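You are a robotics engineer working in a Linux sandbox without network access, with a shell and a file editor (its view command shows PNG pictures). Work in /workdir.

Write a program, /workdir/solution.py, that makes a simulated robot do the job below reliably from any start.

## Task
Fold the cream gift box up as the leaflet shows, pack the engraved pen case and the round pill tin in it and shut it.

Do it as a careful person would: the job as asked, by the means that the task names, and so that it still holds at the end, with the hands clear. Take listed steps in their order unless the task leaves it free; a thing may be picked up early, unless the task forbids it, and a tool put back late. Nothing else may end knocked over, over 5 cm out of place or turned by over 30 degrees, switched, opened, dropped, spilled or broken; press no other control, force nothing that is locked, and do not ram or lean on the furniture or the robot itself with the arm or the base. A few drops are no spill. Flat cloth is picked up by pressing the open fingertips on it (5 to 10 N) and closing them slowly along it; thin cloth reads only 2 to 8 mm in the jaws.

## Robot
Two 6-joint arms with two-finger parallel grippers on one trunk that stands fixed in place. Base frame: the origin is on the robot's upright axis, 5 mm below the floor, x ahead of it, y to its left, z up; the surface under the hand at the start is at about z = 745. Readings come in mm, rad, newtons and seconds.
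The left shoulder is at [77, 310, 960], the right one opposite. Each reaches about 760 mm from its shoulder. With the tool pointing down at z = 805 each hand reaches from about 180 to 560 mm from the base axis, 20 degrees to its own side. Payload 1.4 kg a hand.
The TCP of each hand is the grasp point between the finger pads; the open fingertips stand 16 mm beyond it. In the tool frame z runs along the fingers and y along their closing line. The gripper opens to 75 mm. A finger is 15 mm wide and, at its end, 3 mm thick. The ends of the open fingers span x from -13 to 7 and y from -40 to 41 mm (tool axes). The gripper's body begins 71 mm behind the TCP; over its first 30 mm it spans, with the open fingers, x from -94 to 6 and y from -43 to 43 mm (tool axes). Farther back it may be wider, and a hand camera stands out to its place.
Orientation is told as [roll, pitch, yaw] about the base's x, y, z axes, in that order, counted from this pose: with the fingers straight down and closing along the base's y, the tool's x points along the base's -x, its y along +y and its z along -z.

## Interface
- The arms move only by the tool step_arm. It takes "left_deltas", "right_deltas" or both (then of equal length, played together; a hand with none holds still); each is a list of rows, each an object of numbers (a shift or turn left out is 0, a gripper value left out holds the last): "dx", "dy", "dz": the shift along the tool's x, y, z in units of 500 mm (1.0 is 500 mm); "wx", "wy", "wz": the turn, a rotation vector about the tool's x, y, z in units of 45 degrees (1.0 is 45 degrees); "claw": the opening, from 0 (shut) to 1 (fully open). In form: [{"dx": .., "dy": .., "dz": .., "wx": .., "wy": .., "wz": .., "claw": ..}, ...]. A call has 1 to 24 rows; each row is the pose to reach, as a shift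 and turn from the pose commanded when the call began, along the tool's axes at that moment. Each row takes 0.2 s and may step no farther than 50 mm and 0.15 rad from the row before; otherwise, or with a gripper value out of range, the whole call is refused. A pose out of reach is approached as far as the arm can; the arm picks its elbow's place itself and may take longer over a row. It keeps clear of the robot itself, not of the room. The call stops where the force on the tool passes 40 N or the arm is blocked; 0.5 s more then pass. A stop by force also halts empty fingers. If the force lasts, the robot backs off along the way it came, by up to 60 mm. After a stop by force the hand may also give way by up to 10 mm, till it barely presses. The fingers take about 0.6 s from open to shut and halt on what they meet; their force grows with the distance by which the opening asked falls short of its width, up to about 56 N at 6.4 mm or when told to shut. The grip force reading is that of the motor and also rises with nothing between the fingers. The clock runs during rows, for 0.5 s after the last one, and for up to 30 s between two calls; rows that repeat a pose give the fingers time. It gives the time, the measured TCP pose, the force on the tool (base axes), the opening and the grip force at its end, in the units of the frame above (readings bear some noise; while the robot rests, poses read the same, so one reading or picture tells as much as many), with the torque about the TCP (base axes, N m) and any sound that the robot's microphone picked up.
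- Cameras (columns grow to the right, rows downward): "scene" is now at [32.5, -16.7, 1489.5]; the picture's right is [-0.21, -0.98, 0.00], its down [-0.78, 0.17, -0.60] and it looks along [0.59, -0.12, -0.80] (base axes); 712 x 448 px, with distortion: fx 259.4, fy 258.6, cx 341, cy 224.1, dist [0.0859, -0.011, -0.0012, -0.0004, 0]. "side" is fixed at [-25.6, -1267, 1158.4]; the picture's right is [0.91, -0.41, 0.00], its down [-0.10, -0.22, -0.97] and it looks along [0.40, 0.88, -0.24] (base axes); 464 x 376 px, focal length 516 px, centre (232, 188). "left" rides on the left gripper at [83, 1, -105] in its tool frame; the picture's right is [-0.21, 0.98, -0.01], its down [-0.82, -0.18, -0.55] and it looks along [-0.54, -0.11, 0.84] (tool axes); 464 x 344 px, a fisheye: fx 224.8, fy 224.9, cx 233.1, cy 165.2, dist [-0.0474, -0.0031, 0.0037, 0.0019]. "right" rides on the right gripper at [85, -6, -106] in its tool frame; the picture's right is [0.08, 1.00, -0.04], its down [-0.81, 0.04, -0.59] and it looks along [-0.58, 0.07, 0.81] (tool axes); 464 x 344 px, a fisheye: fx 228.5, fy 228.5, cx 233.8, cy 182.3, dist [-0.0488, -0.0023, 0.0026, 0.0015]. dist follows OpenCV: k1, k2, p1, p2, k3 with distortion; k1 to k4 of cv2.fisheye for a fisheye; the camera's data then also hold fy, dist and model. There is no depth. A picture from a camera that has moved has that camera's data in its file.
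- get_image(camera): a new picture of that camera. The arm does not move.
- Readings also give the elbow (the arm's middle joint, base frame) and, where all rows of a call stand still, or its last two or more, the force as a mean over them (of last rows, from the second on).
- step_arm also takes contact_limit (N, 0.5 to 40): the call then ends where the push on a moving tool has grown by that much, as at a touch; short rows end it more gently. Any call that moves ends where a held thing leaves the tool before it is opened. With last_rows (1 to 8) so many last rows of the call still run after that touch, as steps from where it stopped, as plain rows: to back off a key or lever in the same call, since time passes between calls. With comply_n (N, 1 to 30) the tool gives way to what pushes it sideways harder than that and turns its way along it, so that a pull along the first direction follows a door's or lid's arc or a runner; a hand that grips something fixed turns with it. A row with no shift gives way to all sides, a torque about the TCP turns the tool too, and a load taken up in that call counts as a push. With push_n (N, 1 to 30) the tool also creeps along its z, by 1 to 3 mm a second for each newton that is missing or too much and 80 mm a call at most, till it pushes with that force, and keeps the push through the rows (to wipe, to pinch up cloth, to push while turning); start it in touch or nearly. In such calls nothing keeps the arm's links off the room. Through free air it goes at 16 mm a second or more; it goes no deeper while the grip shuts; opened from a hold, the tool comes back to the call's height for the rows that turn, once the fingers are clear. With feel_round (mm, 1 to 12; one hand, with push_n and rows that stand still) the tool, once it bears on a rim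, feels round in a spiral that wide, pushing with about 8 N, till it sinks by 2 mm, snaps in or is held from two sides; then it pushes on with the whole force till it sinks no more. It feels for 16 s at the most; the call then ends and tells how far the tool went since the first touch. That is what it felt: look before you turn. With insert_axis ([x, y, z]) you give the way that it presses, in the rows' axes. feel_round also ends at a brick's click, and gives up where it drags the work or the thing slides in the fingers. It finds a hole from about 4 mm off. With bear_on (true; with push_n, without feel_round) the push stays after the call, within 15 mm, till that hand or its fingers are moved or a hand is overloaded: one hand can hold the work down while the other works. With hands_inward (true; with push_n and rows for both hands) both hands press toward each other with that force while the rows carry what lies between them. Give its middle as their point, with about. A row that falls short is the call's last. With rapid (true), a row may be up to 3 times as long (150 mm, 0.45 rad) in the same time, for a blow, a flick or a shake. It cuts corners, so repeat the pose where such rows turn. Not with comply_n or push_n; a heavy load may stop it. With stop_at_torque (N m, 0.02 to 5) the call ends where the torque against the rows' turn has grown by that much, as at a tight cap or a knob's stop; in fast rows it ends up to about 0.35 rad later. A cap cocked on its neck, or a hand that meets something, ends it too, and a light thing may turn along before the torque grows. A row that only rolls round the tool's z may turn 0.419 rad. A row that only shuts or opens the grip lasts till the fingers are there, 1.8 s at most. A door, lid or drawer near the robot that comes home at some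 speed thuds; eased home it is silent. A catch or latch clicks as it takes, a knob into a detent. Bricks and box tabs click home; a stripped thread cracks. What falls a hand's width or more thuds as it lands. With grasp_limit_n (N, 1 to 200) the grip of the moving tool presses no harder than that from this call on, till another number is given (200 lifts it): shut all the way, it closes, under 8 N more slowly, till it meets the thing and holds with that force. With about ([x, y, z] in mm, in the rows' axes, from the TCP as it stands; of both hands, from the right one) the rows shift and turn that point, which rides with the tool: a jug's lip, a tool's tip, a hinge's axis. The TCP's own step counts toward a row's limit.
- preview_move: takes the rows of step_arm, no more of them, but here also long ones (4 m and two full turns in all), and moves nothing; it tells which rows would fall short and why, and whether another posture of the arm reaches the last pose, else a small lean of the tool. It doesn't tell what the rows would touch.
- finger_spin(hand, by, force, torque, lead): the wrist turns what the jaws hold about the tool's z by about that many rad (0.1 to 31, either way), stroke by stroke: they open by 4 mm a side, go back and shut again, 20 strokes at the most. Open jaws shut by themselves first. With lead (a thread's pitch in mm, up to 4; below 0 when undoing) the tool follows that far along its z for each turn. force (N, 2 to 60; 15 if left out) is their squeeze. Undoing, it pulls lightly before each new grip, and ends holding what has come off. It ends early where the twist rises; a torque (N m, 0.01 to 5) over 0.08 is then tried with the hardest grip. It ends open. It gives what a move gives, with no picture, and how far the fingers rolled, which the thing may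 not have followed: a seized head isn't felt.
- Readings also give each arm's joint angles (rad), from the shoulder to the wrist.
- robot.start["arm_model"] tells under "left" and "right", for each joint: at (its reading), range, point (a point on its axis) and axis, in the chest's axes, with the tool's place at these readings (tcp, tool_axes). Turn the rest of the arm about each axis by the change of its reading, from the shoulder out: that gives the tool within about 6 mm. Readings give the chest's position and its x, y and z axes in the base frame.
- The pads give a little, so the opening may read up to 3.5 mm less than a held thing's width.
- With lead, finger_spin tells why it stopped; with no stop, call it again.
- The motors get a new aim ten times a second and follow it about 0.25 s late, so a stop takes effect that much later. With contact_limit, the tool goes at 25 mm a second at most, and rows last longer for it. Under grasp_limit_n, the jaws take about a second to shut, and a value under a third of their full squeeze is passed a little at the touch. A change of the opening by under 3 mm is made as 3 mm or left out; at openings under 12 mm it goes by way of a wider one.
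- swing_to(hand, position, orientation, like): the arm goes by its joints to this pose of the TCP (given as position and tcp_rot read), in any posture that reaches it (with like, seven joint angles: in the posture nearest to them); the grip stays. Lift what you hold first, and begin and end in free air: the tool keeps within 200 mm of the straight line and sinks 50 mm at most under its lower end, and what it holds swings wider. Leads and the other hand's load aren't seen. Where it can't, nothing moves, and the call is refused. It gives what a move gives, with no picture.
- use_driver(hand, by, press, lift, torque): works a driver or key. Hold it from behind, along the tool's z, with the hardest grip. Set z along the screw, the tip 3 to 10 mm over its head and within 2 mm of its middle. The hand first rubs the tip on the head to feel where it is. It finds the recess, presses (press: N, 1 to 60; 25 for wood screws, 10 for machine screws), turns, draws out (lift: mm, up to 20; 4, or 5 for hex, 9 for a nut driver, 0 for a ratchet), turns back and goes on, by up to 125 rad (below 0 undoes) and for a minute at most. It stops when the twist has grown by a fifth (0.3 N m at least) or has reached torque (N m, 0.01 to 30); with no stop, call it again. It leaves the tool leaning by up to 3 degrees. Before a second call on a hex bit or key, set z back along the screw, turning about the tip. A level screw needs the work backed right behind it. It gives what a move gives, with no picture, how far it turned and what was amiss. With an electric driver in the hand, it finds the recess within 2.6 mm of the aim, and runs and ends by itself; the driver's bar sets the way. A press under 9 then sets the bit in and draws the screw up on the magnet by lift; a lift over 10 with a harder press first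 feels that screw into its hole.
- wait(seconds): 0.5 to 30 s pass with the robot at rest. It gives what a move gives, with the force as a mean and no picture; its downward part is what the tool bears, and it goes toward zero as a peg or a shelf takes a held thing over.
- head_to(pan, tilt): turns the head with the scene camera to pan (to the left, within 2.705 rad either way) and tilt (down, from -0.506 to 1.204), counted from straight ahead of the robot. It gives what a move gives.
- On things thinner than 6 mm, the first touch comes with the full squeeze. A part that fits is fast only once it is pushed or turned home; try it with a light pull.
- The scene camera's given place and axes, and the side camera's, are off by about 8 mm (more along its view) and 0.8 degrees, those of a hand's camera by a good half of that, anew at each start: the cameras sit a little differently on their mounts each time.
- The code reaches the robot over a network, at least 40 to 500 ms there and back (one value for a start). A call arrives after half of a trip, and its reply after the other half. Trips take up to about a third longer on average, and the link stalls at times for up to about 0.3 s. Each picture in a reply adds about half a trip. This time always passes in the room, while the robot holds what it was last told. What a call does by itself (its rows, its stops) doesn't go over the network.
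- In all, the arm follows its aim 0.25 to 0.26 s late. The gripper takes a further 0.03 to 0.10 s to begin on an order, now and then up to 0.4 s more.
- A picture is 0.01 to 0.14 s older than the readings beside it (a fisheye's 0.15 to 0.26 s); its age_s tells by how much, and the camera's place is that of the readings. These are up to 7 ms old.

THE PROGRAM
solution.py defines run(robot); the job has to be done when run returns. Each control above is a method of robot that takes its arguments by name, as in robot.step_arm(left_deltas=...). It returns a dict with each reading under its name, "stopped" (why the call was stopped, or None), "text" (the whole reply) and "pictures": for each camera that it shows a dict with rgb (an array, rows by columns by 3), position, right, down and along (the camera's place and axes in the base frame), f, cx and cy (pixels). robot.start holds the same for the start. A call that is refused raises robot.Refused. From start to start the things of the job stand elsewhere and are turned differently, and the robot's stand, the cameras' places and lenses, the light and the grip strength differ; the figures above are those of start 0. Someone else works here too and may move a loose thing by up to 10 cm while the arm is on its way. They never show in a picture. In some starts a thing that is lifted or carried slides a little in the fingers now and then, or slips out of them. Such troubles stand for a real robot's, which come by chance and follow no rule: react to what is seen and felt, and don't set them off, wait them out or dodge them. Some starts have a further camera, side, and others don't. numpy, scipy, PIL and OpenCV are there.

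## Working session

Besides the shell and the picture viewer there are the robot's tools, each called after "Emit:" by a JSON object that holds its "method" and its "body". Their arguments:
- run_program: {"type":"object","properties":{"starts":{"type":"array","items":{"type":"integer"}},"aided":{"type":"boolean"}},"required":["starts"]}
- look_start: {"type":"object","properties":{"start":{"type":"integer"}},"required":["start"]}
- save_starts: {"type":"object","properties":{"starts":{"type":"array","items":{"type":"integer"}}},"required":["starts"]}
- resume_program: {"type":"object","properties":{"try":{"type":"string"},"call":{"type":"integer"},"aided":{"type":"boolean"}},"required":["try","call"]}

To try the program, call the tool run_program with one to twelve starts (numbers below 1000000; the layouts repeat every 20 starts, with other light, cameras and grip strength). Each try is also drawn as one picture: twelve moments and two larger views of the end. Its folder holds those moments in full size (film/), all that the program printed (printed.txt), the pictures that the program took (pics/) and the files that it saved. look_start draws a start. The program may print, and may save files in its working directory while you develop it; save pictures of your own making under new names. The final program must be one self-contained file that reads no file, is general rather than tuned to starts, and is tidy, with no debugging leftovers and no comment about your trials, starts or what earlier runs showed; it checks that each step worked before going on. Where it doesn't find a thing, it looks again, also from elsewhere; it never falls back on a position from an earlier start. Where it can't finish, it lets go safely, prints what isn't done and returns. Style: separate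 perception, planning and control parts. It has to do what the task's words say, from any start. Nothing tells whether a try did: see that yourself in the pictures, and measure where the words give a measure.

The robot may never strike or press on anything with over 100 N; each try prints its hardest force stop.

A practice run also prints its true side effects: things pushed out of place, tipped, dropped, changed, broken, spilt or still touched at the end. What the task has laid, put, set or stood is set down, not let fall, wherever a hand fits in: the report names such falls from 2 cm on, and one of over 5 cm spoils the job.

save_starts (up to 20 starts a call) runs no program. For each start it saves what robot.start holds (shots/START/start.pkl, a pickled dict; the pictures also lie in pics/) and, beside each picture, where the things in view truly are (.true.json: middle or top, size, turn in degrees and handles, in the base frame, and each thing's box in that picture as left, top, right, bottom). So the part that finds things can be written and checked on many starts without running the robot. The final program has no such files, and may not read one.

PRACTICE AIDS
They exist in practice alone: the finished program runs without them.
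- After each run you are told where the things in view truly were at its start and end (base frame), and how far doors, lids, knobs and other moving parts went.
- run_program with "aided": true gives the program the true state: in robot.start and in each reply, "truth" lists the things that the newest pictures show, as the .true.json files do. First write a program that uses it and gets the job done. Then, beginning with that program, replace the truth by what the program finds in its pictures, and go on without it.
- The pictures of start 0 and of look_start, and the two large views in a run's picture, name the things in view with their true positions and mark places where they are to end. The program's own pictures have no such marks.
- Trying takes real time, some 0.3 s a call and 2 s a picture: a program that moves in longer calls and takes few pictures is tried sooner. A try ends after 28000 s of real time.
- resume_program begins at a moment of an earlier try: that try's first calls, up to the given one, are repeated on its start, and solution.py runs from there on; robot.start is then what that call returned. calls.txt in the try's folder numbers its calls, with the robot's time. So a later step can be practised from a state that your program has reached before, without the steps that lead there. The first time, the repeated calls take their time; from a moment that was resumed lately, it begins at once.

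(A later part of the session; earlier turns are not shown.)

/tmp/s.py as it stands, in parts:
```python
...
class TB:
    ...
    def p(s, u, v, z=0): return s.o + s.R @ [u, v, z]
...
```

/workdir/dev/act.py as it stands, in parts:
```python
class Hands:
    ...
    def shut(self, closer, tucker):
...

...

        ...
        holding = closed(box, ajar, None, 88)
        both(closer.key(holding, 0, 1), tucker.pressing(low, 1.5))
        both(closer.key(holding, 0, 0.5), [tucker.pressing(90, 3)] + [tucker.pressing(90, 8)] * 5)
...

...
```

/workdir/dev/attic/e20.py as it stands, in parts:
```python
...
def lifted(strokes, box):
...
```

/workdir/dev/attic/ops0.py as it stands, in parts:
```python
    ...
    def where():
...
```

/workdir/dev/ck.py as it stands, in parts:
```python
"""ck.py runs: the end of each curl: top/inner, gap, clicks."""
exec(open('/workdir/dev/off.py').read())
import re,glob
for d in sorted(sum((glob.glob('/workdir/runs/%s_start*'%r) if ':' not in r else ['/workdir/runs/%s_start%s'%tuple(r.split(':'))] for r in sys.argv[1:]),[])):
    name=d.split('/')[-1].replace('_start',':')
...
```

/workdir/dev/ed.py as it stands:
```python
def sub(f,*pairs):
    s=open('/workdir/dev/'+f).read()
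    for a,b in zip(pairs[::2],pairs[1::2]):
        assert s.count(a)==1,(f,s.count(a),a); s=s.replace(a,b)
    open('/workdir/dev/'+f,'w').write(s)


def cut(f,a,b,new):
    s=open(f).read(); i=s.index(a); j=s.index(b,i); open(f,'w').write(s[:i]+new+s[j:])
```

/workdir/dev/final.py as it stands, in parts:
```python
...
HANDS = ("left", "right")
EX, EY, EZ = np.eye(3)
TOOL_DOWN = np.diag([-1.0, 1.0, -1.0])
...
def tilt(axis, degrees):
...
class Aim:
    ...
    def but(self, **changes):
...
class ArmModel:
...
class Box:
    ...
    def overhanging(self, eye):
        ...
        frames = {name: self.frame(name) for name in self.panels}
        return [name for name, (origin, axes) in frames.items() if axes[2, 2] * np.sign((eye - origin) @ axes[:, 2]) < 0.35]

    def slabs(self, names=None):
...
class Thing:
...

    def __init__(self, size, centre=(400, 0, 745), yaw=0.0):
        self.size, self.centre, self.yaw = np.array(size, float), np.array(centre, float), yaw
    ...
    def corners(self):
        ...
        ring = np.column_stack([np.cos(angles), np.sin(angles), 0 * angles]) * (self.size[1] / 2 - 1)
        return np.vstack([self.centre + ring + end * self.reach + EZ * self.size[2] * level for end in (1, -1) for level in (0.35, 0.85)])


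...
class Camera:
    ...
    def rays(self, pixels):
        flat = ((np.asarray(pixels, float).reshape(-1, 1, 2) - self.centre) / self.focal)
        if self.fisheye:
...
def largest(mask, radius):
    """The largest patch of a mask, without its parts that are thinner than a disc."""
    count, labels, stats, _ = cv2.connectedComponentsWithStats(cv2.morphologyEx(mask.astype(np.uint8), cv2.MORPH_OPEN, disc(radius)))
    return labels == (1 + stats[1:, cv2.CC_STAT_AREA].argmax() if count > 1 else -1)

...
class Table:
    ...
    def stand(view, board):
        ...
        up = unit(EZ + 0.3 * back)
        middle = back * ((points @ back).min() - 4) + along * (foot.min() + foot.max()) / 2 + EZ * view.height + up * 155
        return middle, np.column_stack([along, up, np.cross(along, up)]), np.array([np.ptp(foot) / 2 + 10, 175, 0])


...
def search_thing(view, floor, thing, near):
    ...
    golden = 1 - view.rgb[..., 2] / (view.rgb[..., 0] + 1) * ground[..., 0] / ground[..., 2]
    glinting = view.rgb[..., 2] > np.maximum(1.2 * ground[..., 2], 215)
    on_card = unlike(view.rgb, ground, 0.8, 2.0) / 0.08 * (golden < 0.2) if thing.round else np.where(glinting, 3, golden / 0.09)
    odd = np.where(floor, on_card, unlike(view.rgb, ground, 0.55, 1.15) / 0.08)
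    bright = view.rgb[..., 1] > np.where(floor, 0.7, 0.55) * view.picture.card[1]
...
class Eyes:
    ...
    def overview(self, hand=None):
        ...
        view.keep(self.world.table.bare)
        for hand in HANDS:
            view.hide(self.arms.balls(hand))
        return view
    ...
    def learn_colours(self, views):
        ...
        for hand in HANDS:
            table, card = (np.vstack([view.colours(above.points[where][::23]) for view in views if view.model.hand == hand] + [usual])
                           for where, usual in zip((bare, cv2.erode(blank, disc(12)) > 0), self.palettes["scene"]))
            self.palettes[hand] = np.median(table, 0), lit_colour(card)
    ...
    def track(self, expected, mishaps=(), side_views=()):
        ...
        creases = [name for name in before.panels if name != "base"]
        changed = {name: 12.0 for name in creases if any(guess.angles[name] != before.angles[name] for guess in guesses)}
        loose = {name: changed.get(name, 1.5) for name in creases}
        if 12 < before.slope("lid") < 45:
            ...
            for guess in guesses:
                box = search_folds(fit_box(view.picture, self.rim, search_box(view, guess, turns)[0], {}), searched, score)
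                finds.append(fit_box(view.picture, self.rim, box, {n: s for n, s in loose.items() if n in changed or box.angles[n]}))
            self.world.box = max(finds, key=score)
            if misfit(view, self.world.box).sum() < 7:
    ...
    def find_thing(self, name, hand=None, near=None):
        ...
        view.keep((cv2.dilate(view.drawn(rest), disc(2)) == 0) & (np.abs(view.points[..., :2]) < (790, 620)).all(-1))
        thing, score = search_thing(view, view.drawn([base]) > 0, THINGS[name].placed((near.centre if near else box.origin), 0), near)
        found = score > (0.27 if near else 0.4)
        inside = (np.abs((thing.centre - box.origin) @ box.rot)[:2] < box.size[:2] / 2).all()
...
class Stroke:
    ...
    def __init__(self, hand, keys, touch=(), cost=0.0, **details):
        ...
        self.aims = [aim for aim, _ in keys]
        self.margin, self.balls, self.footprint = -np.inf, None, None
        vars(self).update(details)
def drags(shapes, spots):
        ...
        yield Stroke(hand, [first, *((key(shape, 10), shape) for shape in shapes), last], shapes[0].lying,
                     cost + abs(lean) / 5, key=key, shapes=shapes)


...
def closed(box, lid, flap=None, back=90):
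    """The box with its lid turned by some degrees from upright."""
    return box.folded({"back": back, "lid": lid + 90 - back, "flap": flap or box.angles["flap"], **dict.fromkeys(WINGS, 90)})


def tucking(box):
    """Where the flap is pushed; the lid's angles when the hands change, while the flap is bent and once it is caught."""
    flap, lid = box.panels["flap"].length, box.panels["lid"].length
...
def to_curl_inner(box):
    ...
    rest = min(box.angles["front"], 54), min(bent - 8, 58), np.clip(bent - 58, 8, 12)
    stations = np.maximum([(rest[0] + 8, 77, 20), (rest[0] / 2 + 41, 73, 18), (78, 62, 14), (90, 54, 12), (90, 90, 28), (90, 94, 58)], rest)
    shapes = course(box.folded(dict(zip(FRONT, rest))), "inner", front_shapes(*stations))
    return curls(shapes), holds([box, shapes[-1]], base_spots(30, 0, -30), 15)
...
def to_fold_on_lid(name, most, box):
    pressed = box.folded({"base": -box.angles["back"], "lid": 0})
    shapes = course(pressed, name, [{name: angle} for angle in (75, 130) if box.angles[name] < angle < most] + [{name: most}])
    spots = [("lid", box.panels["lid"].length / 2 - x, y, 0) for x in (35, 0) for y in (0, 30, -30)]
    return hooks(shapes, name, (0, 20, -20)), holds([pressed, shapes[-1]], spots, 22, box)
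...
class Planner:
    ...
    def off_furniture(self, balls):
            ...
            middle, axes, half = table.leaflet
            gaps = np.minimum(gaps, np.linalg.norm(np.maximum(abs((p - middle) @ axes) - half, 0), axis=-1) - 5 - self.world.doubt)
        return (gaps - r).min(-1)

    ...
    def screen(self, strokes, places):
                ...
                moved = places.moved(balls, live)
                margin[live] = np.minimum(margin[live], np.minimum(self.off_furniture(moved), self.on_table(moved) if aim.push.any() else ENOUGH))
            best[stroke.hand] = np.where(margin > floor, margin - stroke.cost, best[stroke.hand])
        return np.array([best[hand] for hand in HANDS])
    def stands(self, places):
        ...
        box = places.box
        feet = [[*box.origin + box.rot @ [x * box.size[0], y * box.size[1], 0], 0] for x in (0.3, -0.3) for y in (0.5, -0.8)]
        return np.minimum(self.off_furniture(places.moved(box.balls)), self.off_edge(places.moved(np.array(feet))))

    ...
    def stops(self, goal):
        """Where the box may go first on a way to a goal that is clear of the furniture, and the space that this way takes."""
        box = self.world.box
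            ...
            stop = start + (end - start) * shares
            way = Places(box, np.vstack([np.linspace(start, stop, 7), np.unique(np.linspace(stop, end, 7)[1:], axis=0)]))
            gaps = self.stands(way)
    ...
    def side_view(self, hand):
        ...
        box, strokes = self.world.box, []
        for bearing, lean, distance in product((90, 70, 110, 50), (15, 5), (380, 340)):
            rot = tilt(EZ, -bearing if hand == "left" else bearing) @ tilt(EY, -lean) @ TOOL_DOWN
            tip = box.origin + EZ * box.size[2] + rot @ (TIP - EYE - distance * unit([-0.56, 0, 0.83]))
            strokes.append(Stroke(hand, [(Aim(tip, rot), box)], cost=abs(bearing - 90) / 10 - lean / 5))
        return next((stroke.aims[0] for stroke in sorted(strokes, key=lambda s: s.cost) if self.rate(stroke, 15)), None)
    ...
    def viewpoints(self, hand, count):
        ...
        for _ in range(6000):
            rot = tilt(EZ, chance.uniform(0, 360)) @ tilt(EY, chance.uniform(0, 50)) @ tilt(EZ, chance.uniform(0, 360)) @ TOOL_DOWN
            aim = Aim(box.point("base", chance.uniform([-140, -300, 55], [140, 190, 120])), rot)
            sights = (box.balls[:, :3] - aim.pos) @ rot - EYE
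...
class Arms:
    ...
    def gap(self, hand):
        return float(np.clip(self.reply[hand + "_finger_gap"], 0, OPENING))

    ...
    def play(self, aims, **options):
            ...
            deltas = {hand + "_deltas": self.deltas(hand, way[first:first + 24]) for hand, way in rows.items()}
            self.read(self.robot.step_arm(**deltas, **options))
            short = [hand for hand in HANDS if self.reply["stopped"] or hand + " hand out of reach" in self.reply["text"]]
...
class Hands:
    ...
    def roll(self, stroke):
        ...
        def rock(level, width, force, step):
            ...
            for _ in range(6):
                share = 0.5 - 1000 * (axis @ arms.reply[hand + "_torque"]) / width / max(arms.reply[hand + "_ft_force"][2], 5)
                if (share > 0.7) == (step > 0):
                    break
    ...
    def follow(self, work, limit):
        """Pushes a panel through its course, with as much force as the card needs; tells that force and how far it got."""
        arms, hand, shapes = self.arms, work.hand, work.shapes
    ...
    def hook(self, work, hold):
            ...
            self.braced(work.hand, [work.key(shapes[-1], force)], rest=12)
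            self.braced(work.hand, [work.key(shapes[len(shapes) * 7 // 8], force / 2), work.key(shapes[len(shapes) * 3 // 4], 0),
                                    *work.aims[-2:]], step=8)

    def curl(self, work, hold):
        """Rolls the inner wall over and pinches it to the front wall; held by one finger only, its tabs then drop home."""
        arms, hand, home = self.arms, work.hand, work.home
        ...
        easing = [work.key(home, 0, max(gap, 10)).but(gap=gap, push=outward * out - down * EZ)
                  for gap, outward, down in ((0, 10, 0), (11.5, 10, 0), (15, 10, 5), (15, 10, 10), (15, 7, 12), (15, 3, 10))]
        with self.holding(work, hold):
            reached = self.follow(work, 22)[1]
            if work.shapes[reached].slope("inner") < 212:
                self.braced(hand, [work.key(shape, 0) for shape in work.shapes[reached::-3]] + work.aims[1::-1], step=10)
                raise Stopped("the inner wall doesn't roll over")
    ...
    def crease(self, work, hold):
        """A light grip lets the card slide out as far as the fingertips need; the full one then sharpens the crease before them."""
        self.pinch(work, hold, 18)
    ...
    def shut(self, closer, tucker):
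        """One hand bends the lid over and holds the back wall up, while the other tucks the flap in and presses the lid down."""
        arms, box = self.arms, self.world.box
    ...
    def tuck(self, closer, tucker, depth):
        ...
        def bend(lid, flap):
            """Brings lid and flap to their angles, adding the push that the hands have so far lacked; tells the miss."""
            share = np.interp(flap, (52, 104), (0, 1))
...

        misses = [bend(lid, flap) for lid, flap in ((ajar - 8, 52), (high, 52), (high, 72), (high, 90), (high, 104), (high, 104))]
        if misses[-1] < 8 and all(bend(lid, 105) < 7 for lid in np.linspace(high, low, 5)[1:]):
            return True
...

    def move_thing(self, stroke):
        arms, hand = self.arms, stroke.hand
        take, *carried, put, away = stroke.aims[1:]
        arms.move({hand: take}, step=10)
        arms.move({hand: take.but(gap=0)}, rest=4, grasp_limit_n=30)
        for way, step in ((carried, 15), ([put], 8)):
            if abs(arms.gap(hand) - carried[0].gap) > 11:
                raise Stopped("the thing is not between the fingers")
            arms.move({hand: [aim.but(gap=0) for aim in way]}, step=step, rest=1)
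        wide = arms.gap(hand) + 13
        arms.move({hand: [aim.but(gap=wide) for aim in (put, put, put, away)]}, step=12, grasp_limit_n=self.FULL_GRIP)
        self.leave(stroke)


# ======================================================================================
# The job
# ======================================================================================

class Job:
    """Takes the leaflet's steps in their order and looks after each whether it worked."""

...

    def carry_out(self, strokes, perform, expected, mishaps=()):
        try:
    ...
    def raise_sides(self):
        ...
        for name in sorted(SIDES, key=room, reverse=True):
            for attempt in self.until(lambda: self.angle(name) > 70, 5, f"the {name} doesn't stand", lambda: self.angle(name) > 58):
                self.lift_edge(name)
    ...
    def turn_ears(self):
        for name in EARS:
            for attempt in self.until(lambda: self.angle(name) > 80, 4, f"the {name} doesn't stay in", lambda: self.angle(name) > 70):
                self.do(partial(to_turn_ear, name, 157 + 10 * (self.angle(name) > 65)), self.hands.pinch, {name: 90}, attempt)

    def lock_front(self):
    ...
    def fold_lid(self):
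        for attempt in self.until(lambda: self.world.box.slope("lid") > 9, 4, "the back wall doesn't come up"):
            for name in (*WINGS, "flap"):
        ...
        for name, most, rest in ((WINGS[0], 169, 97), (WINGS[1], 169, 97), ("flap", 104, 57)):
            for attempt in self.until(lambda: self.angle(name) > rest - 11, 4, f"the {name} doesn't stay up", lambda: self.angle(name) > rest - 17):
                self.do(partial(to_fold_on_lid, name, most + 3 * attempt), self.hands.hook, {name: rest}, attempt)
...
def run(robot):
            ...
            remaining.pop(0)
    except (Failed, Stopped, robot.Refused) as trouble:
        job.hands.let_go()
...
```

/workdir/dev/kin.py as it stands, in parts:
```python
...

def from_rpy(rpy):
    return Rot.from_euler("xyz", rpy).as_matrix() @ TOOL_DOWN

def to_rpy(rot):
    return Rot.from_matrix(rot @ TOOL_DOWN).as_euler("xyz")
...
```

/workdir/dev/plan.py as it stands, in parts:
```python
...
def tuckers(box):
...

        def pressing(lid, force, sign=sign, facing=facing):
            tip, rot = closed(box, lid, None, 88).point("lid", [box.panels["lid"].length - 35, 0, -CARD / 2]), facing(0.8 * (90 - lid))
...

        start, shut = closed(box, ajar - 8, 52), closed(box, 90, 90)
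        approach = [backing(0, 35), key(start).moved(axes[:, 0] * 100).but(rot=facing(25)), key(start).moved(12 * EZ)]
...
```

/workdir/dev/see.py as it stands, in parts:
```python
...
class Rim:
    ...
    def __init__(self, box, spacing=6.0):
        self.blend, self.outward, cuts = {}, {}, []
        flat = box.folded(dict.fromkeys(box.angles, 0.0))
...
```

View /workdir/runs/081_start38/film.png

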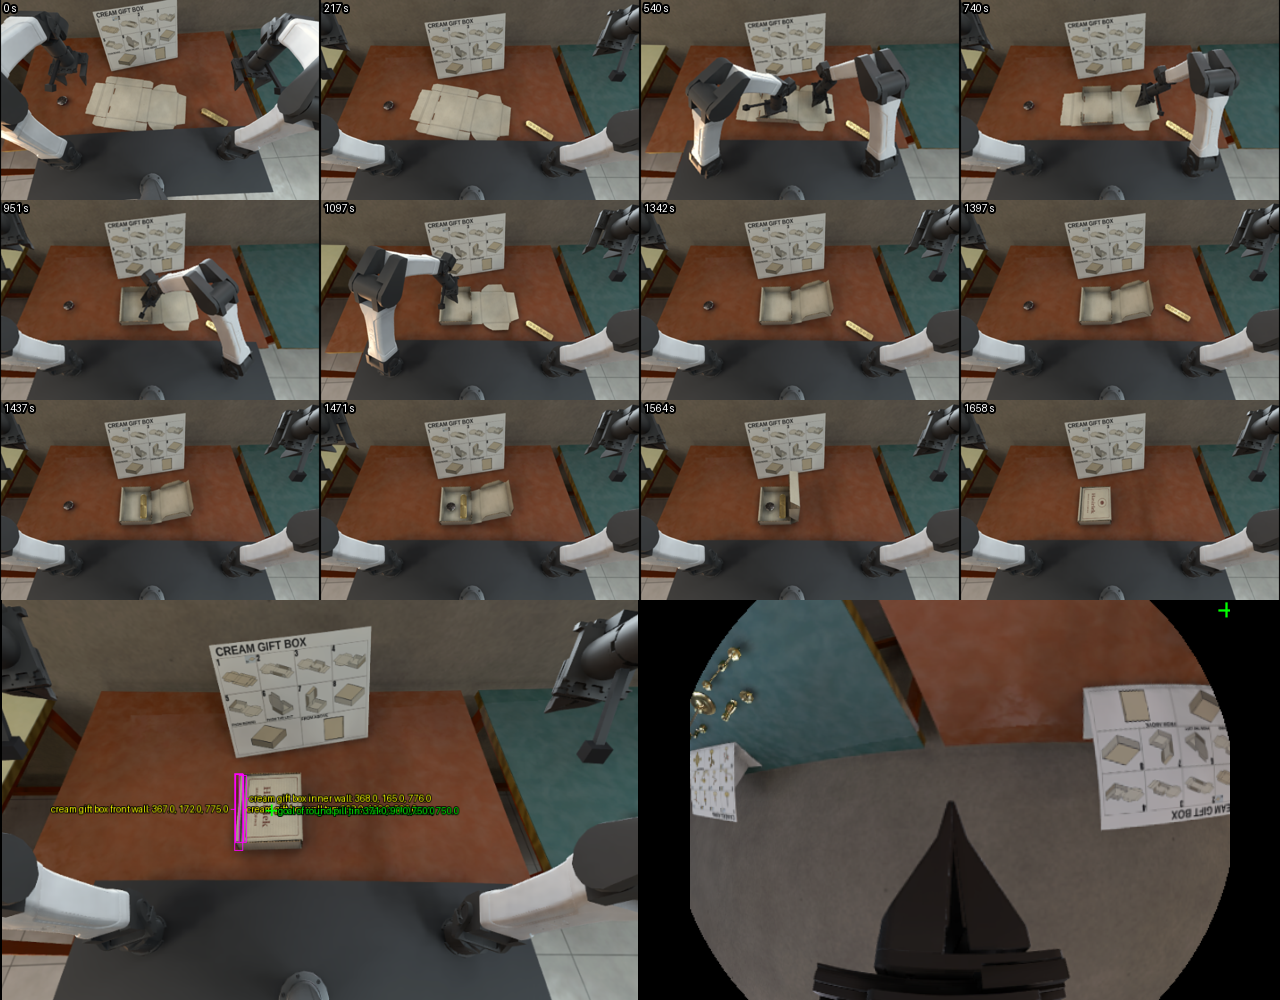

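```bash
cd /workdir/dev && cat > sh.py <<'E'
"""sh.py runs: depth of the flap's edge under the front wall's top round the change from tucking to pressing."""
exec(open('/workdir/dev/off.py').read())
import re,glob
for d in sorted(sum((glob.glob('/workdir/runs/%s_start*'%r) for r in sys.argv[1:]),[])):
    name=d.split('/')[-1].replace('_start',':'); R=Run(name); ns=[n for n in R.L if R.L[n][1]=='step_arm' and n>450 and 'lid' in R.T[n]]; o=[]
    for a,b in zip(ns,ns[1:]):
        if R.T[a]['lid']['now']>70 and R.T[a]['flap']['now']>92 and any(R.L[b][3][h+'_finger_gap']-R.L[a][3][h+'_finger_gap']>12 for h in HANDS):
            o+=[I([(lambda t:t.size[2]-t.lift('flap'))(R.truebox(n)) for n in (a,b)])]
    print(name,*o,end=' | ')
E
python sh.py 074 081
```

```text
074:20 11,9 | 074:22 9,6 | 074:23 11,9 | 074:25 7,3 | 074:27 | 074:29 11,3 | 074:32 9,7 | 074:34 13,12 | 074:37 9,9 | 074:39 10,8 | 081:21 13,12 | 081:24 13,5 | 081:26 9,5 | 081:28 10,10 | 081:30 9,9 | 081:31 9,7 | 081:33 9,0 | 081:35 14,12 | 081:36 13,12 | 081:38 17,-5 13,12 | 
```

```bash
cd /workdir/dev && python - <<'E'
from ed import sub, cut
cut('plan.py','        def pressing(lid, force, sign=sign','        start, shut = closed(box, ajar - 8','''        def pressing(lid, force, gap=66, sign=sign, facing=facing):
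            tip = closed(box, lid, None, 88).point("lid", [box.panels["lid"].length - 35, 0, -CARD / 2])
            rot = facing(0.8 * (90 - lid))
            return Aim(tip + rot[:, 1] * sign * gap / 2, rot, gap, -force * EZ)

''')
sub('act.py',"tucker.pressing(low, 1.5))","tucker.pressing(low + 5, 2.5, arms.aim[tucker.hand].gap))")
E
bash mk; awk 'length>120 {print FILENAME":"FNR": "$0}' kin.py shape.py cam.py see.py plan.py ctl.py act.py job.py | sed 's/:  */:/2' | cut -c1-75 | head -70
```

```text
shape.py:12:         rows.append(beads([7 - half, side * half, 16 - depth],
shape.py:143:         return [name for name, (origin, axes) in frames.items
shape.py:167:         offsets = [panel.planes[:, 3] + n @ self.frame(name)[
shape.py:210:         return np.vstack([self.centre + ring + end * self.rea
see.py:225:     count, labels, stats, _ = cv2.connectedComponentsWithStats(
see.py:325:         middle = back * ((points @ back).min() - 4) + along * (
see.py:346:     on_card = unlike(view.rgb, ground, 0.8, 2.0) / 0.08 * (gold
see.py:456:             table, card = (np.vstack([view.colours(above.points
see.py:482:         changed = {name:12.0 for name in creases if any(guess.a
see.py:497:                 box = search_folds(fit_box(view.picture, self.r
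see.py:498:                 finds.append(fit_box(view.picture, self.rim, bo
see.py:510:         thing, score = search_thing(view, view.drawn([base]) > 
plan.py:65:                 (pose(top, 0, span - 7, span - 7, 20), raised[t
plan.py:103:         yield Stroke(hand, keys, [*box.lying, name], abs(along
plan.py:135:         top = Aim(box.point("top", [STRIP / 2, 0, -CARD / 2]),
plan.py:156:     return [((box.panels[name].length - depth, along), (-np.co
plan.py:169:                  grip.but(tip=bearing(halfway, name, pinch.alo
plan.py:176:     return box.folded({"back":back, "lid": lid + 90 - back, "f
plan.py:180:     """Where the flap is pushed; the lid's angles when the han
plan.py:196:             return Aim(tip + rot[:, 1] * sign * gap / 2, rot, 
plan.py:202:             keys = [(key(box, 0, 0, rim + 60, 70, 10), box), (
plan.py:204:         yield Stroke(hand, keys, ("lid", "back", "flap", *EARS
plan.py:231:         keys = [(approach[0], box), (backing(2), closed(box, a
plan.py:288:     stations = np.maximum([(rest[0] + 8, 77, 20), (rest[0] / 2
plan.py:305:     shapes = course(pressed, name, [{name:angle} for angle in 
plan.py:344:             return Stroke(hand, [(aim, box) for aim in aims], 
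plan.py:398:     return np.minimum((np.minimum(q - JOINT_RANGE[:, 0], JOINT
plan.py:416:         gaps = np.hypot(np.maximum(p[..., 0] - self.DECK_EDGE,
plan.py:419:             gaps = np.minimum(gaps, np.linalg.norm(np.maximum(
plan.py:423:         return min([apart(balls[FINGERS * (name in touch):], t
plan.py:428:         return np.where(tips[..., 2] < self.world.box.origin[2
plan.py:508:                 margin[live] = np.minimum(margin[live], np.min
plan.py:515:         feet = [[*box.origin + box.rot @ [x * box.size[0], y *
plan.py:538:         """Where the box may go first on a way to a goal that 
plan.py:543:             way = Places(box, np.vstack([np.linspace(start, st
plan.py:602:             gap = min(apart(spot.balls, taken), self.off_furni
plan.py:611:             rot = tilt(EZ, chance.uniform(0, 360)) @ tilt(EY, 
plan.py:633:             return all(clear(q) >= needed for q in np.linspace
plan.py:641:                             JOINT_RANGE[:, 0] + 0.3, JOINT_RAN
ctl.py:82:         rows = subdivided({hand:[self.aim[hand]] + way + way[-1:
ctl.py:95:         rows = subdivided({hand:[self.sent[hand]] + [self.advanc
ctl.py:100:             short = [hand for hand in HANDS if self.reply["stop
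ctl.py:115:         return self.command(hand, np.clip(q, JOINT_RANGE[:, 0] 
ctl.py:119:         rows = [[*(c.pos - start.pos) @ start.rot / 500, *rotve
act.py:42:                 way = next((way for way in ways if all(leeway(*a
act.py:83:                 share = 0.5 - 1000 * (axis @ arms.reply[hand + "
act.py:98:             arms.move({hand:pose(angle, 0, span, span - 11.5 - 3
act.py:100:         arms.play({hand:[pose(stroke.top * 0.6, 0, span + 8, sp
act.py:105:         """Pushes a panel through its course, with as much forc
act.py:132:             self.braced(work.hand, [work.key(shapes[len(shapes)
act.py:136:         """Rolls the inner wall over and pinches it to the fron
act.py:141:                   for gap, outward, down in ((0, 10, 0), (11.5,
act.py:145:                 self.braced(hand, [work.key(shape, 0) for shape
act.py:181:                 way = [work.key(shapes[i - 1].toward(shapes[i],
act.py:189:         """A light grip lets the card slide out as far as the f
act.py:204:         """One hand bends the lid over and holds the back wall 
act.py:233:             """Brings lid and flap to their angles, adding the 
act.py:243:         misses = [bend(lid, flap) for lid, flap in ((ajar - 8, 
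job.py:70:             for attempt in self.until(lambda:not in_the_way(self
job.py:135:             return min(self.planner.choose(to_lift_edge(name, s
job.py:138:             for attempt in self.until(lambda:self.angle(name) >
job.py:144:             for attempt in self.until(lambda:self.angle(name) >
job.py:145:                 self.do(partial(to_turn_ear, name, 157 + 10 * (
job.py:170:             for attempt in self.until(lambda:self.angle(name) >
job.py:180:             for attempt in self.until(lambda:packed(self.world.
job.py:187:         down, *ajar = (dict(zip(("back", "lid", "flap"), row)) 
```

```bash
cd /workdir/dev && mkdir -p attic/pre_tidy && cp kin.py shape.py cam.py see.py plan.py ctl.py act.py job.py attic/pre_tidy/ && python - <<'E'
from ed import sub, cut
sub('plan.py',
"Where the flap is pushed; the lid's angles when the hands change, while the flap is bent and once it is caught.","Where the flap is pushed; the lid's angles as the hands change, as the flap is bent and once it is caught.",
"Where the box may go first on a way to a goal that is clear of the furniture, and the space that this way takes.","Where the box may go first to reach a goal clear of the furniture, and the space that this way takes.",
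"""            gaps = np.minimum(gaps, np.linalg.norm(np.maximum(abs((p - middle) @ axes) - half, 0), axis=-1) - 5 - self.world.doubt)
""","""            off_leaflet = np.linalg.norm(np.maximum(abs((p - middle) @ axes) - half, 0), axis=-1)
            gaps = np.minimum(gaps, off_leaflet - 5 - self.world.doubt)
""",
"""                margin[live] = np.minimum(margin[live], np.minimum(self.off_furniture(moved), self.on_table(moved) if aim.push.any() else ENOUGH))
""","""                margin[live] = np.minimum(margin[live], self.off_furniture(moved))
                if aim.push.any():
                    margin[live] = np.minimum(margin[live], self.on_table(moved))
""",
"""            rot = tilt(EZ, chance.uniform(0, 360)) @ tilt(EY, chance.uniform(0, 50)) @ tilt(EZ, chance.uniform(0, 360)) @ TOOL_DOWN
""","""            heading, lean, spin = chance.uniform(0, (360, 50, 360))
            rot = tilt(EZ, heading) @ tilt(EY, lean) @ tilt(EZ, spin) @ TOOL_DOWN
""",
"for bearing, lean, distance in product((90","for heading, lean, distance in product((90",
'tilt(EZ, -bearing if hand == "left" else bearing)','tilt(EZ, -heading if hand == "left" else heading)',
"cost=abs(bearing - 90)","cost=abs(heading - 90)",
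"""    shapes = course(pressed, name, [{name: angle} for angle in (75, 130) if box.angles[name] < angle < most] + [{name: most}])
""","""    stations = [angle for angle in (75, 130) if box.angles[name] < angle < most] + [most]
    shapes = course(pressed, name, [{name: angle} for angle in stations])
""",
"""    stations = np.maximum([(rest[0] + 8, 77, 20), (rest[0] / 2 + 41, 73, 18), (78, 62, 14), (90, 54, 12), (90, 90, 28), (90, 94, 58)], rest)
""","""    rising = [(rest[0] + 8, 77, 20), (rest[0] / 2 + 41, 73, 18), (78, 62, 14), (90, 54, 12)]
    stations = np.maximum(rising + [(90, 90, 28), (90, 94, 58)], rest)
""")
sub('act.py',
"Pushes a panel through its course, with as much force as the card needs; tells that force and how far it got.","Pushes a panel through its course as hard as the card needs; tells that force and how far it got.",
"Rolls the inner wall over and pinches it to the front wall; held by one finger only, its tabs then drop home.","Rolls the inner wall over and pinches it to the front wall; eased by one finger, its tabs drop home.",
"A light grip lets the card slide out as far as the fingertips need; the full one then sharpens the crease before them.","A light grip lets the card slide till the crease is at the fingertips; the full one then sharpens it.",
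"One hand bends the lid over and holds the back wall up, while the other tucks the flap in and presses the lid down.","One hand bends the lid over and holds the back wall up; the other tucks the flap in and presses down.",
"Brings lid and flap to their angles, adding the push that the hands have so far lacked; tells the miss.","Brings lid and flap to their angles, adding the push that was lacking so far; tells the miss.",
"""                  for gap, outward, down in ((0, 10, 0), (11.5, 10, 0), (15, 10, 5), (15, 10, 10), (15, 7, 12), (15, 3, 10))]
""","""                  for gap, outward, down in ((0, 10, 0), (11.5, 10, 0), (15, 10, 5),
                                             (15, 10, 10), (15, 7, 12), (15, 3, 10))]
""",
"""                share = 0.5 - 1000 * (axis @ arms.reply[hand + "_torque"]) / width / max(arms.reply[hand + "_ft_force"][2], 5)
""","""                torque, load = 1000 * (axis @ arms.reply[hand + "_torque"]), max(arms.reply[hand + "_ft_force"][2], 5)
                share = 0.5 - torque / width / load
""",
"""        misses = [bend(lid, flap) for lid, flap in ((ajar - 8, 52), (high, 52), (high, 72), (high, 90), (high, 104), (high, 104))]
""","""        bend(ajar - 8, 52)
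        misses = [bend(high, flap) for flap in (52, 72, 90, 104, 104)]
""")
sub('see.py',
"""    count, labels, stats, _ = cv2.connectedComponentsWithStats(cv2.morphologyEx(mask.astype(np.uint8), cv2.MORPH_OPEN, disc(radius)))
""","""    thick = cv2.morphologyEx(mask.astype(np.uint8), cv2.MORPH_OPEN, disc(radius))
    count, labels, stats, _ = cv2.connectedComponentsWithStats(thick)
""",
"""        middle = back * ((points @ back).min() - 4) + along * (foot.min() + foot.max()) / 2 + EZ * view.height + up * 155
        return middle, np.column_stack([along, up, np.cross(along, up)]), np.array([np.ptp(foot) / 2 + 10, 175, 0])
""","""        bottom = back * ((points @ back).min() - 4) + along * (foot.min() + foot.max()) / 2 + EZ * view.height
        axes = np.column_stack([along, up, np.cross(along, up)])
        return bottom + up * 155, axes, np.array([np.ptp(foot) / 2 + 10, 175, 0])
""",
"""    glinting = view.rgb[..., 2] > np.maximum(1.2 * ground[..., 2], 215)
    on_card = unlike(view.rgb, ground, 0.8, 2.0) / 0.08 * (golden < 0.2) if thing.round else np.where(glinting, 3, golden / 0.09)
""","""    if thing.round:
        on_card = unlike(view.rgb, ground, 0.8, 2.0) / 0.08 * (golden < 0.2)
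    else:
        glinting = view.rgb[..., 2] > np.maximum(1.2 * ground[..., 2], 215)
        on_card = np.where(glinting, 3, golden / 0.09)
""",
"""            table, card = (np.vstack([view.colours(above.points[where][::23]) for view in views if view.model.hand == hand] + [usual])
""","""            own = [view for view in views if view.model.hand == hand]
            table, card = (np.vstack([view.colours(above.points[where][::23]) for view in own] + [usual])
""",
"""                box = search_folds(fit_box(view.picture, self.rim, search_box(view, guess, turns)[0], {}), searched, score)
                finds.append(fit_box(view.picture, self.rim, box, {n: s for n, s in loose.items() if n in changed or box.angles[n]}))
""","""                box = fit_box(view.picture, self.rim, search_box(view, guess, turns)[0], {})
                box = search_folds(box, searched, score)
                bent = {name: spread for name, spread in loose.items() if name in changed or box.angles[name]}
                finds.append(fit_box(view.picture, self.rim, box, bent))
""",
"""        thing, score = search_thing(view, view.drawn([base]) > 0, THINGS[name].placed((near.centre if near else box.origin), 0), near)
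""","""        pattern = THINGS[name].placed(near.centre if near else box.origin, 0)
        thing, score = search_thing(view, view.drawn([base]) > 0, pattern, near)
""",
"""        for hand in HANDS:
            view.hide(self.arms.balls(hand))""","""        for arm in HANDS:
            view.hide(self.arms.balls(arm))""")
sub('shape.py',"centre=(400, 0, 745)","centre=(0, 0, 0)")
sub('cam.py',"flat = ((np.asarray(pixels, float).reshape(-1, 1, 2) - self.centre) / self.focal)","flat = (np.asarray(pixels, float).reshape(-1, 1, 2) - self.centre) / self.focal")
sub('job.py',
"""    def carry_out(self""",'''    def until_folded(self, name, wanted, enough, tries):
        return self.until(lambda: self.angle(name) > wanted, tries, f"the {name} doesn't stay folded",
                          lambda: self.angle(name) > enough)

    def carry_out(self''',
"""self.until(lambda: self.angle(name) > 70, 5, f"the {name} doesn't stand", lambda: self.angle(name) > 58)""","self.until_folded(name, 70, 58, 5)",
"""self.until(lambda: self.angle(name) > 80, 4, f"the {name} doesn't stay in", lambda: self.angle(name) > 70)""","self.until_folded(name, 80, 70, 5)",
"""self.until(lambda: self.angle(name) > rest - 11, 4, f"the {name} doesn't stay up", lambda: self.angle(name) > rest - 17)""","self.until_folded(name, rest - 11, rest - 17, 4)",
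"""                self.do(partial(to_turn_ear, name, 157 + 10 * (self.angle(name) > 65)), self.hands.pinch, {name: 90}, attempt)
""","""                most = 167 if self.angle(name) > 65 else 157
                self.do(partial(to_turn_ear, name, most), self.hands.pinch, {name: 90}, attempt)
""",
'> 9, 4, "the back wall','> 9, 6, "the back wall',
"except (Failed, Stopped, robot.Refused) as trouble:","except (Failed, Stopped, robot.Refused, ValueError, LookupError, cv2.error) as trouble:")
E
cat > wrap.py <<'E'
import ast,io,tokenize,sys
W=120
def once(src):
    lines=src.split('\n'); toks=list(tokenize.generate_tokens(io.StringIO(src).readline)); stack=[]; cand={}; fs=0
    for a,b in zip(toks,toks[1:]):
        if a.type==tokenize.FSTRING_START: fs+=1
        if a.type==tokenize.FSTRING_END: fs-=1
        if a.type==tokenize.OP and a.string in '([{': stack.append(a.end[1])
        if a.type==tokenize.OP and a.string in ')]}': stack.pop()
        r=a.end[0]; L=lines[r-1]
        if fs or not stack or len(L)<=W or b.start[0]!=r or b.type==tokenize.NL: continue
        spaced=b.start[1]>a.end[1] and L[b.end[1]:b.end[1]+1]==' '
        kind=0 if b.string=='for' else 1 if b.string in('if','else','and','or') else 2 if a.string==',' else 5 if b.string in('+','-','&','|') and spaced else None
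        if kind is None or a.end[1]>W: continue
        rest=stack[-1]+len(L)-b.start[1]
        cand.setdefault(r,[]).append((len(stack)*4+kind+(rest>W)*30+(len(L)-b.start[1]<12)*3-a.end[1]/100,a.end[1],b.start[1],stack[-1]))
    for r in sorted(cand):
        _,e,s,ind=min(cand[r]); L=lines[r-1]; lines[r-1:r]=[L[:e],' '*ind+L[s:]]; print('…'+L[:e][-38:],'⏎',L[s:][:38]); return '\n'.join(lines)
for f in sys.argv[1:]:
    old=src=open(f).read()
    while (n:=once(src)): src=n
    assert ast.dump(ast.parse(old))==ast.dump(ast.parse(src)); open(f,'w').write(src)
E
python wrap.py kin.py shape.py cam.py see.py plan.py ctl.py act.py job.py; bash mk; awk 'length>120' final.py
```

```text
….05 * depth, side * half, 16 - depth], ⏎ count, half))
…        return [name ⏎ for name, (origin, axes) in frames.ite
…planes[:, 3] + n @ self.frame(name)[0] ⏎ for n, (name, panel) in zip(normals, s
…elf.size[2] * level for end in (1, -1) ⏎ for level in (0.35, 0.85)])
…        changed = {name: 12.0 ⏎ for name in creases if any(guess.angle
…span - 7, span - 7, 20), raised[top]), ⏎ (pose(top - 12, 40, span + 9, span + 9
…cant) / 10 + (26 - lean) / 2, key=key, ⏎ shapes=shapes)
…int("top", [STRIP / 2, 0, -CARD / 2]), ⏎ box.rot @ tilt(EZ, spin) @ tilt(EY, le
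…ong), (-np.cos(slant), np.sin(slant)), ⏎ abs(slant) * 10 + abs(along) / 20)
…22) + up * 14), grip.moved(up * 12.4), ⏎ grip.but(gap=8)]
…, "lid": lid + 90 - back, "flap": flap ⏎ or box.angles["flap"], **dict.fromkeys
… rot[:, 1] * sign * gap / 2, rot, gap, ⏎ press * shape.frame("lid")[1][:, 2] - 
… 70, 6), box), (lifting[-1], upright), ⏎ (key(upright), upright)]
…s(cant) / 3, key=key, upright=upright, ⏎ lifting=lifting,
…x, ajar))] + [(aim, closed(box, ajar)) ⏎ for aim in approach[1:]]
… abs(lean) / 2.5 + take.angle_to(put), ⏎ goal=goal, redrawn=stroke)
…ANGE[:, 1] - q).min(-1) - 0.03) * 200, ⏎ (spare - 3) * 1.5)
…aximum(p[..., 0] - self.DECK_EDGE, 0), ⏎ np.maximum(abs(p[..., 2] - self.DECK_M
…, thing in self.world.things.items()], ⏎ default=ENOUGH)
…s[..., :2], self.world.table.outline), ⏎ ENOUGH).min(-1)
…x.size[1], 0], 0] for x in (0.3, -0.3) ⏎ for y in (0.5, -0.8)]
…            way = Places(box, ⏎ np.vstack([np.linspace(start, stop, 7)
…aken), self.off_furniture(spot.balls), ⏎ -beyond(spot.balls[:, :2], world.table
…         return all(clear(q) >= needed ⏎ for q in np.linspace(q0, q1, int(np.ab
…[:, 0] + 0.3, JOINT_RANGE[:, 1] - 0.1) ⏎ for share in np.sort(self.chance.rando
…] + way + way[-1:] * (legs - len(way)) ⏎ for hand, way in ways.items()}, parts)
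…elf.advance(hand, aim) for aim in way] ⏎ for hand, way in aims.items()},
…            short = [hand ⏎ for hand in HANDS if self.reply["stopp
… 0] + 0.02, JOINT_RANGE[:, 1] - 0.02), ⏎ np.clip(aim.gap, 0, OPENING))
…ec(start.rot.T @ c.rot) / (np.pi / 4), ⏎ np.clip(c.gap / OPENING, 0, 1)]
…nd].joints(aim)) > 0 for aim in way)), ⏎ ways[-1])
…, 27 - k)}, step=4, rest=8 * (k == 2), ⏎ grasp_limit_n=18 + k / 2)
…, force) for force in (12, 8, 4, 0)]}, ⏎ grasp_limit_n=self.FULL_GRIP)
…            self.braced(work.hand, ⏎ [work.key(shapes[len(shapes) * 7 // 8]
…                self.braced(hand, ⏎ [work.key(shape, 0) for shape in work.
…i - 1].toward(shapes[i], share), 0, 0, ⏎ pushes[i - 1] * (1 - share) + pushes[i
…ings[name], self.world.box, taken), 5, ⏎ f"the {name} is in the way"):
…o_lift_edge(name, self.world.box))[1], ⏎ self.planner.choose(to_raise_side(name
…orld.things[name], self.world.box), 6, ⏎ f"the {name} is not in the box"):
…ict(zip(("back", "lid", "flap"), row)) ⏎ for row in ((88, 93, 86), (87, 80, 95)
```

```bash
cd /workdir/dev && python - <<'E'
from ed import sub, cut
import re
def rejoin(f,left,right,new):
    s=open(f).read(); p=re.compile(re.escape(left)+r'\n *'+re.escape(right)); assert len(p.findall(s))==1,(f,left); open(f,'w').write(p.sub(lambda m:new,s))
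rejoin('shape.py','return [name','for name, (origin, axes) in frames.items() ','return [name for name, (origin, axes) in frames.items()\n                ')
rejoin('shape.py',' for end in (1, -1)','for level','\n                          for end in (1, -1) for level')
rejoin('see.py','{name: 12.0','for name in creases ','{name: 12.0 for name in creases\n                   ')
rejoin('plan.py','"flap": flap','or box.angles["flap"], ','"flap": flap or box.angles["flap"],\n                       ')
rejoin('plan.py',' key=key,','shapes=shapes)','\n                     key=key, shapes=shapes)')
rejoin('plan.py','lifting=lifting,','footprint','lifting=lifting, footprint')
rejoin('plan.py',' + [(aim, closed(box, ajar))','for aim','\n        keys += [(aim, closed(box, ajar)) for aim')
rejoin('plan.py',' for x in (0.3, -0.3)','for y','\n                for x in (0.3, -0.3) for y')
rejoin('plan.py','way = Places(box,','np.vstack([np.linspace(start, stop, 7), np.unique(np.linspace(stop, end, 7)[1:], axis=0)]))',
 'onward = np.unique(np.linspace(stop, end, 7)[1:], axis=0)\n            way = Places(box, np.vstack([np.linspace(start, stop, 7), onward]))')
rejoin('ctl.py','short = [hand','for hand in HANDS ','short = [hand for hand in HANDS\n                     ')
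rejoin('act.py','self.braced(work.hand,','[work.key(shapes[len(shapes) * 7 // 8], force / 2), work.key(shapes[len(shapes) * 3 // 4], 0),',
 'easing = [work.key(shapes[len(shapes) * 7 // 8], force / 2), work.key(shapes[len(shapes) * 3 // 4], 0)]@@')
rejoin('act.py','@@','*work.aims[-2:]], step=8)','\n            self.braced(work.hand, easing + work.aims[-2:], step=8)')
rejoin('act.py','self.braced(hand,','[work.key(shape, 0) for shape in work.shapes[reached::-3]] + work.aims[1::-1], step=10)',
 'back = [work.key(shape, 0) for shape in work.shapes[reached::-3]]\n                self.braced(hand, back + work.aims[1::-1], step=10)')
cut('act.py','    def move_thing(self, stroke):','        wide = arms.gap(hand) + 13','''    def move_thing(self, stroke):
        """Carries a thing to its goal; if the way is blocked, it is put back where it was."""
        arms, hand = self.arms, stroke.hand
        take, lifted, *carried, put, away = stroke.aims[1:]

        def carry(way, down):
            for aims, step in ((way, 15), ([down], 8)):
                if abs(arms.gap(hand) - lifted.gap) > 11:
                    raise Stopped("the thing is not between the fingers")
                arms.move({hand: [aim.but(gap=0) for aim in aims]}, step=step, rest=1)

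        arms.move({hand: take}, step=10)
        arms.move({hand: take.but(gap=0)}, rest=4, grasp_limit_n=30)
        try:
            carry([lifted, *carried], put)
        except Stopped:
            here = arms.at(hand)
            carry([here.but(tip=[*here.tip[:2], lifted.tip[2]]), lifted], take)
            raise
''')
E
bash mk; awk 'length>120' final.py; python - <<'E'
import ast,re,builtins,collections
src=open('/workdir/dev/final.py').read(); t=ast.parse(src)
loads=collections.Counter([n.id for n in ast.walk(t) if isinstance(n,ast.Name) and isinstance(n.ctx,ast.Load)]+[n.attr for n in ast.walk(t) if isinstance(n,ast.Attribute) and isinstance(n.ctx,ast.Load)])
defs={n.name for n in ast.walk(t) if isinstance(n,(ast.FunctionDef,ast.ClassDef))}|{n.id for n in ast.walk(t) if isinstance(n,ast.Name) and isinstance(n.ctx,ast.Store)}|{n.attr for n in ast.walk(t) if isinstance(n,ast.Attribute) and isinstance(n.ctx,ast.Store)}|{n.arg for n in ast.walk(t) if isinstance(n,ast.arg)}|{(a.asname or a.name) for n in ast.walk(t) if isinstance(n,(ast.Import,ast.ImportFrom)) for a in n.names}
print('unused',[d for d in defs if not loads[d]]); print('undefined',{n.id for n in ast.walk(t) if isinstance(n,ast.Name)}-defs-set(dir(builtins)))
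for f in ast.walk(t):
    if isinstance(f,ast.FunctionDef):
        L={n.id for n in ast.walk(f) if isinstance(n,ast.Name) and isinstance(n.ctx,ast.Load)}
        u=({n.id for n in ast.walk(f) if isinstance(n,ast.Name)}|{a.arg for a in f.args.args})-L-{'_','self'}
        if u: print(f.name,u)
E
grep -n "#" final.py | grep -v "# ===\|^[0-9]*:# [A-Z]"; bash simall | grep -o "OK\|Stopped.*\|^[0-9]*:\|Error.*" | tr '\n' ' '
```

```text
unused ['cuts', 'from_rpy', '_']
undefined {'trouble'}
__init__ {'cuts'}
0: OK 1: OK 2: OK 3: OK 4: OK 5: OK 6: OK 7: OK 8: OK 9: OK 10: OK 11: OK 12: OK 13: OK 14: OK 15: OK 16: OK 17: OK 18: OK 19: OK 
```

```bash
cd /workdir/dev && python - <<'E'
from ed import sub, cut
sub('see.py',"self.blend, self.outward, cuts = {}, {}, []","self.blend, self.outward = {}, {}")
cut('kin.py','def from_rpy','def to_rpy','')
E
grep -l from_rpy *.py; bash mk lab.py
```

```text
dry.py
final.py
sim.py
```

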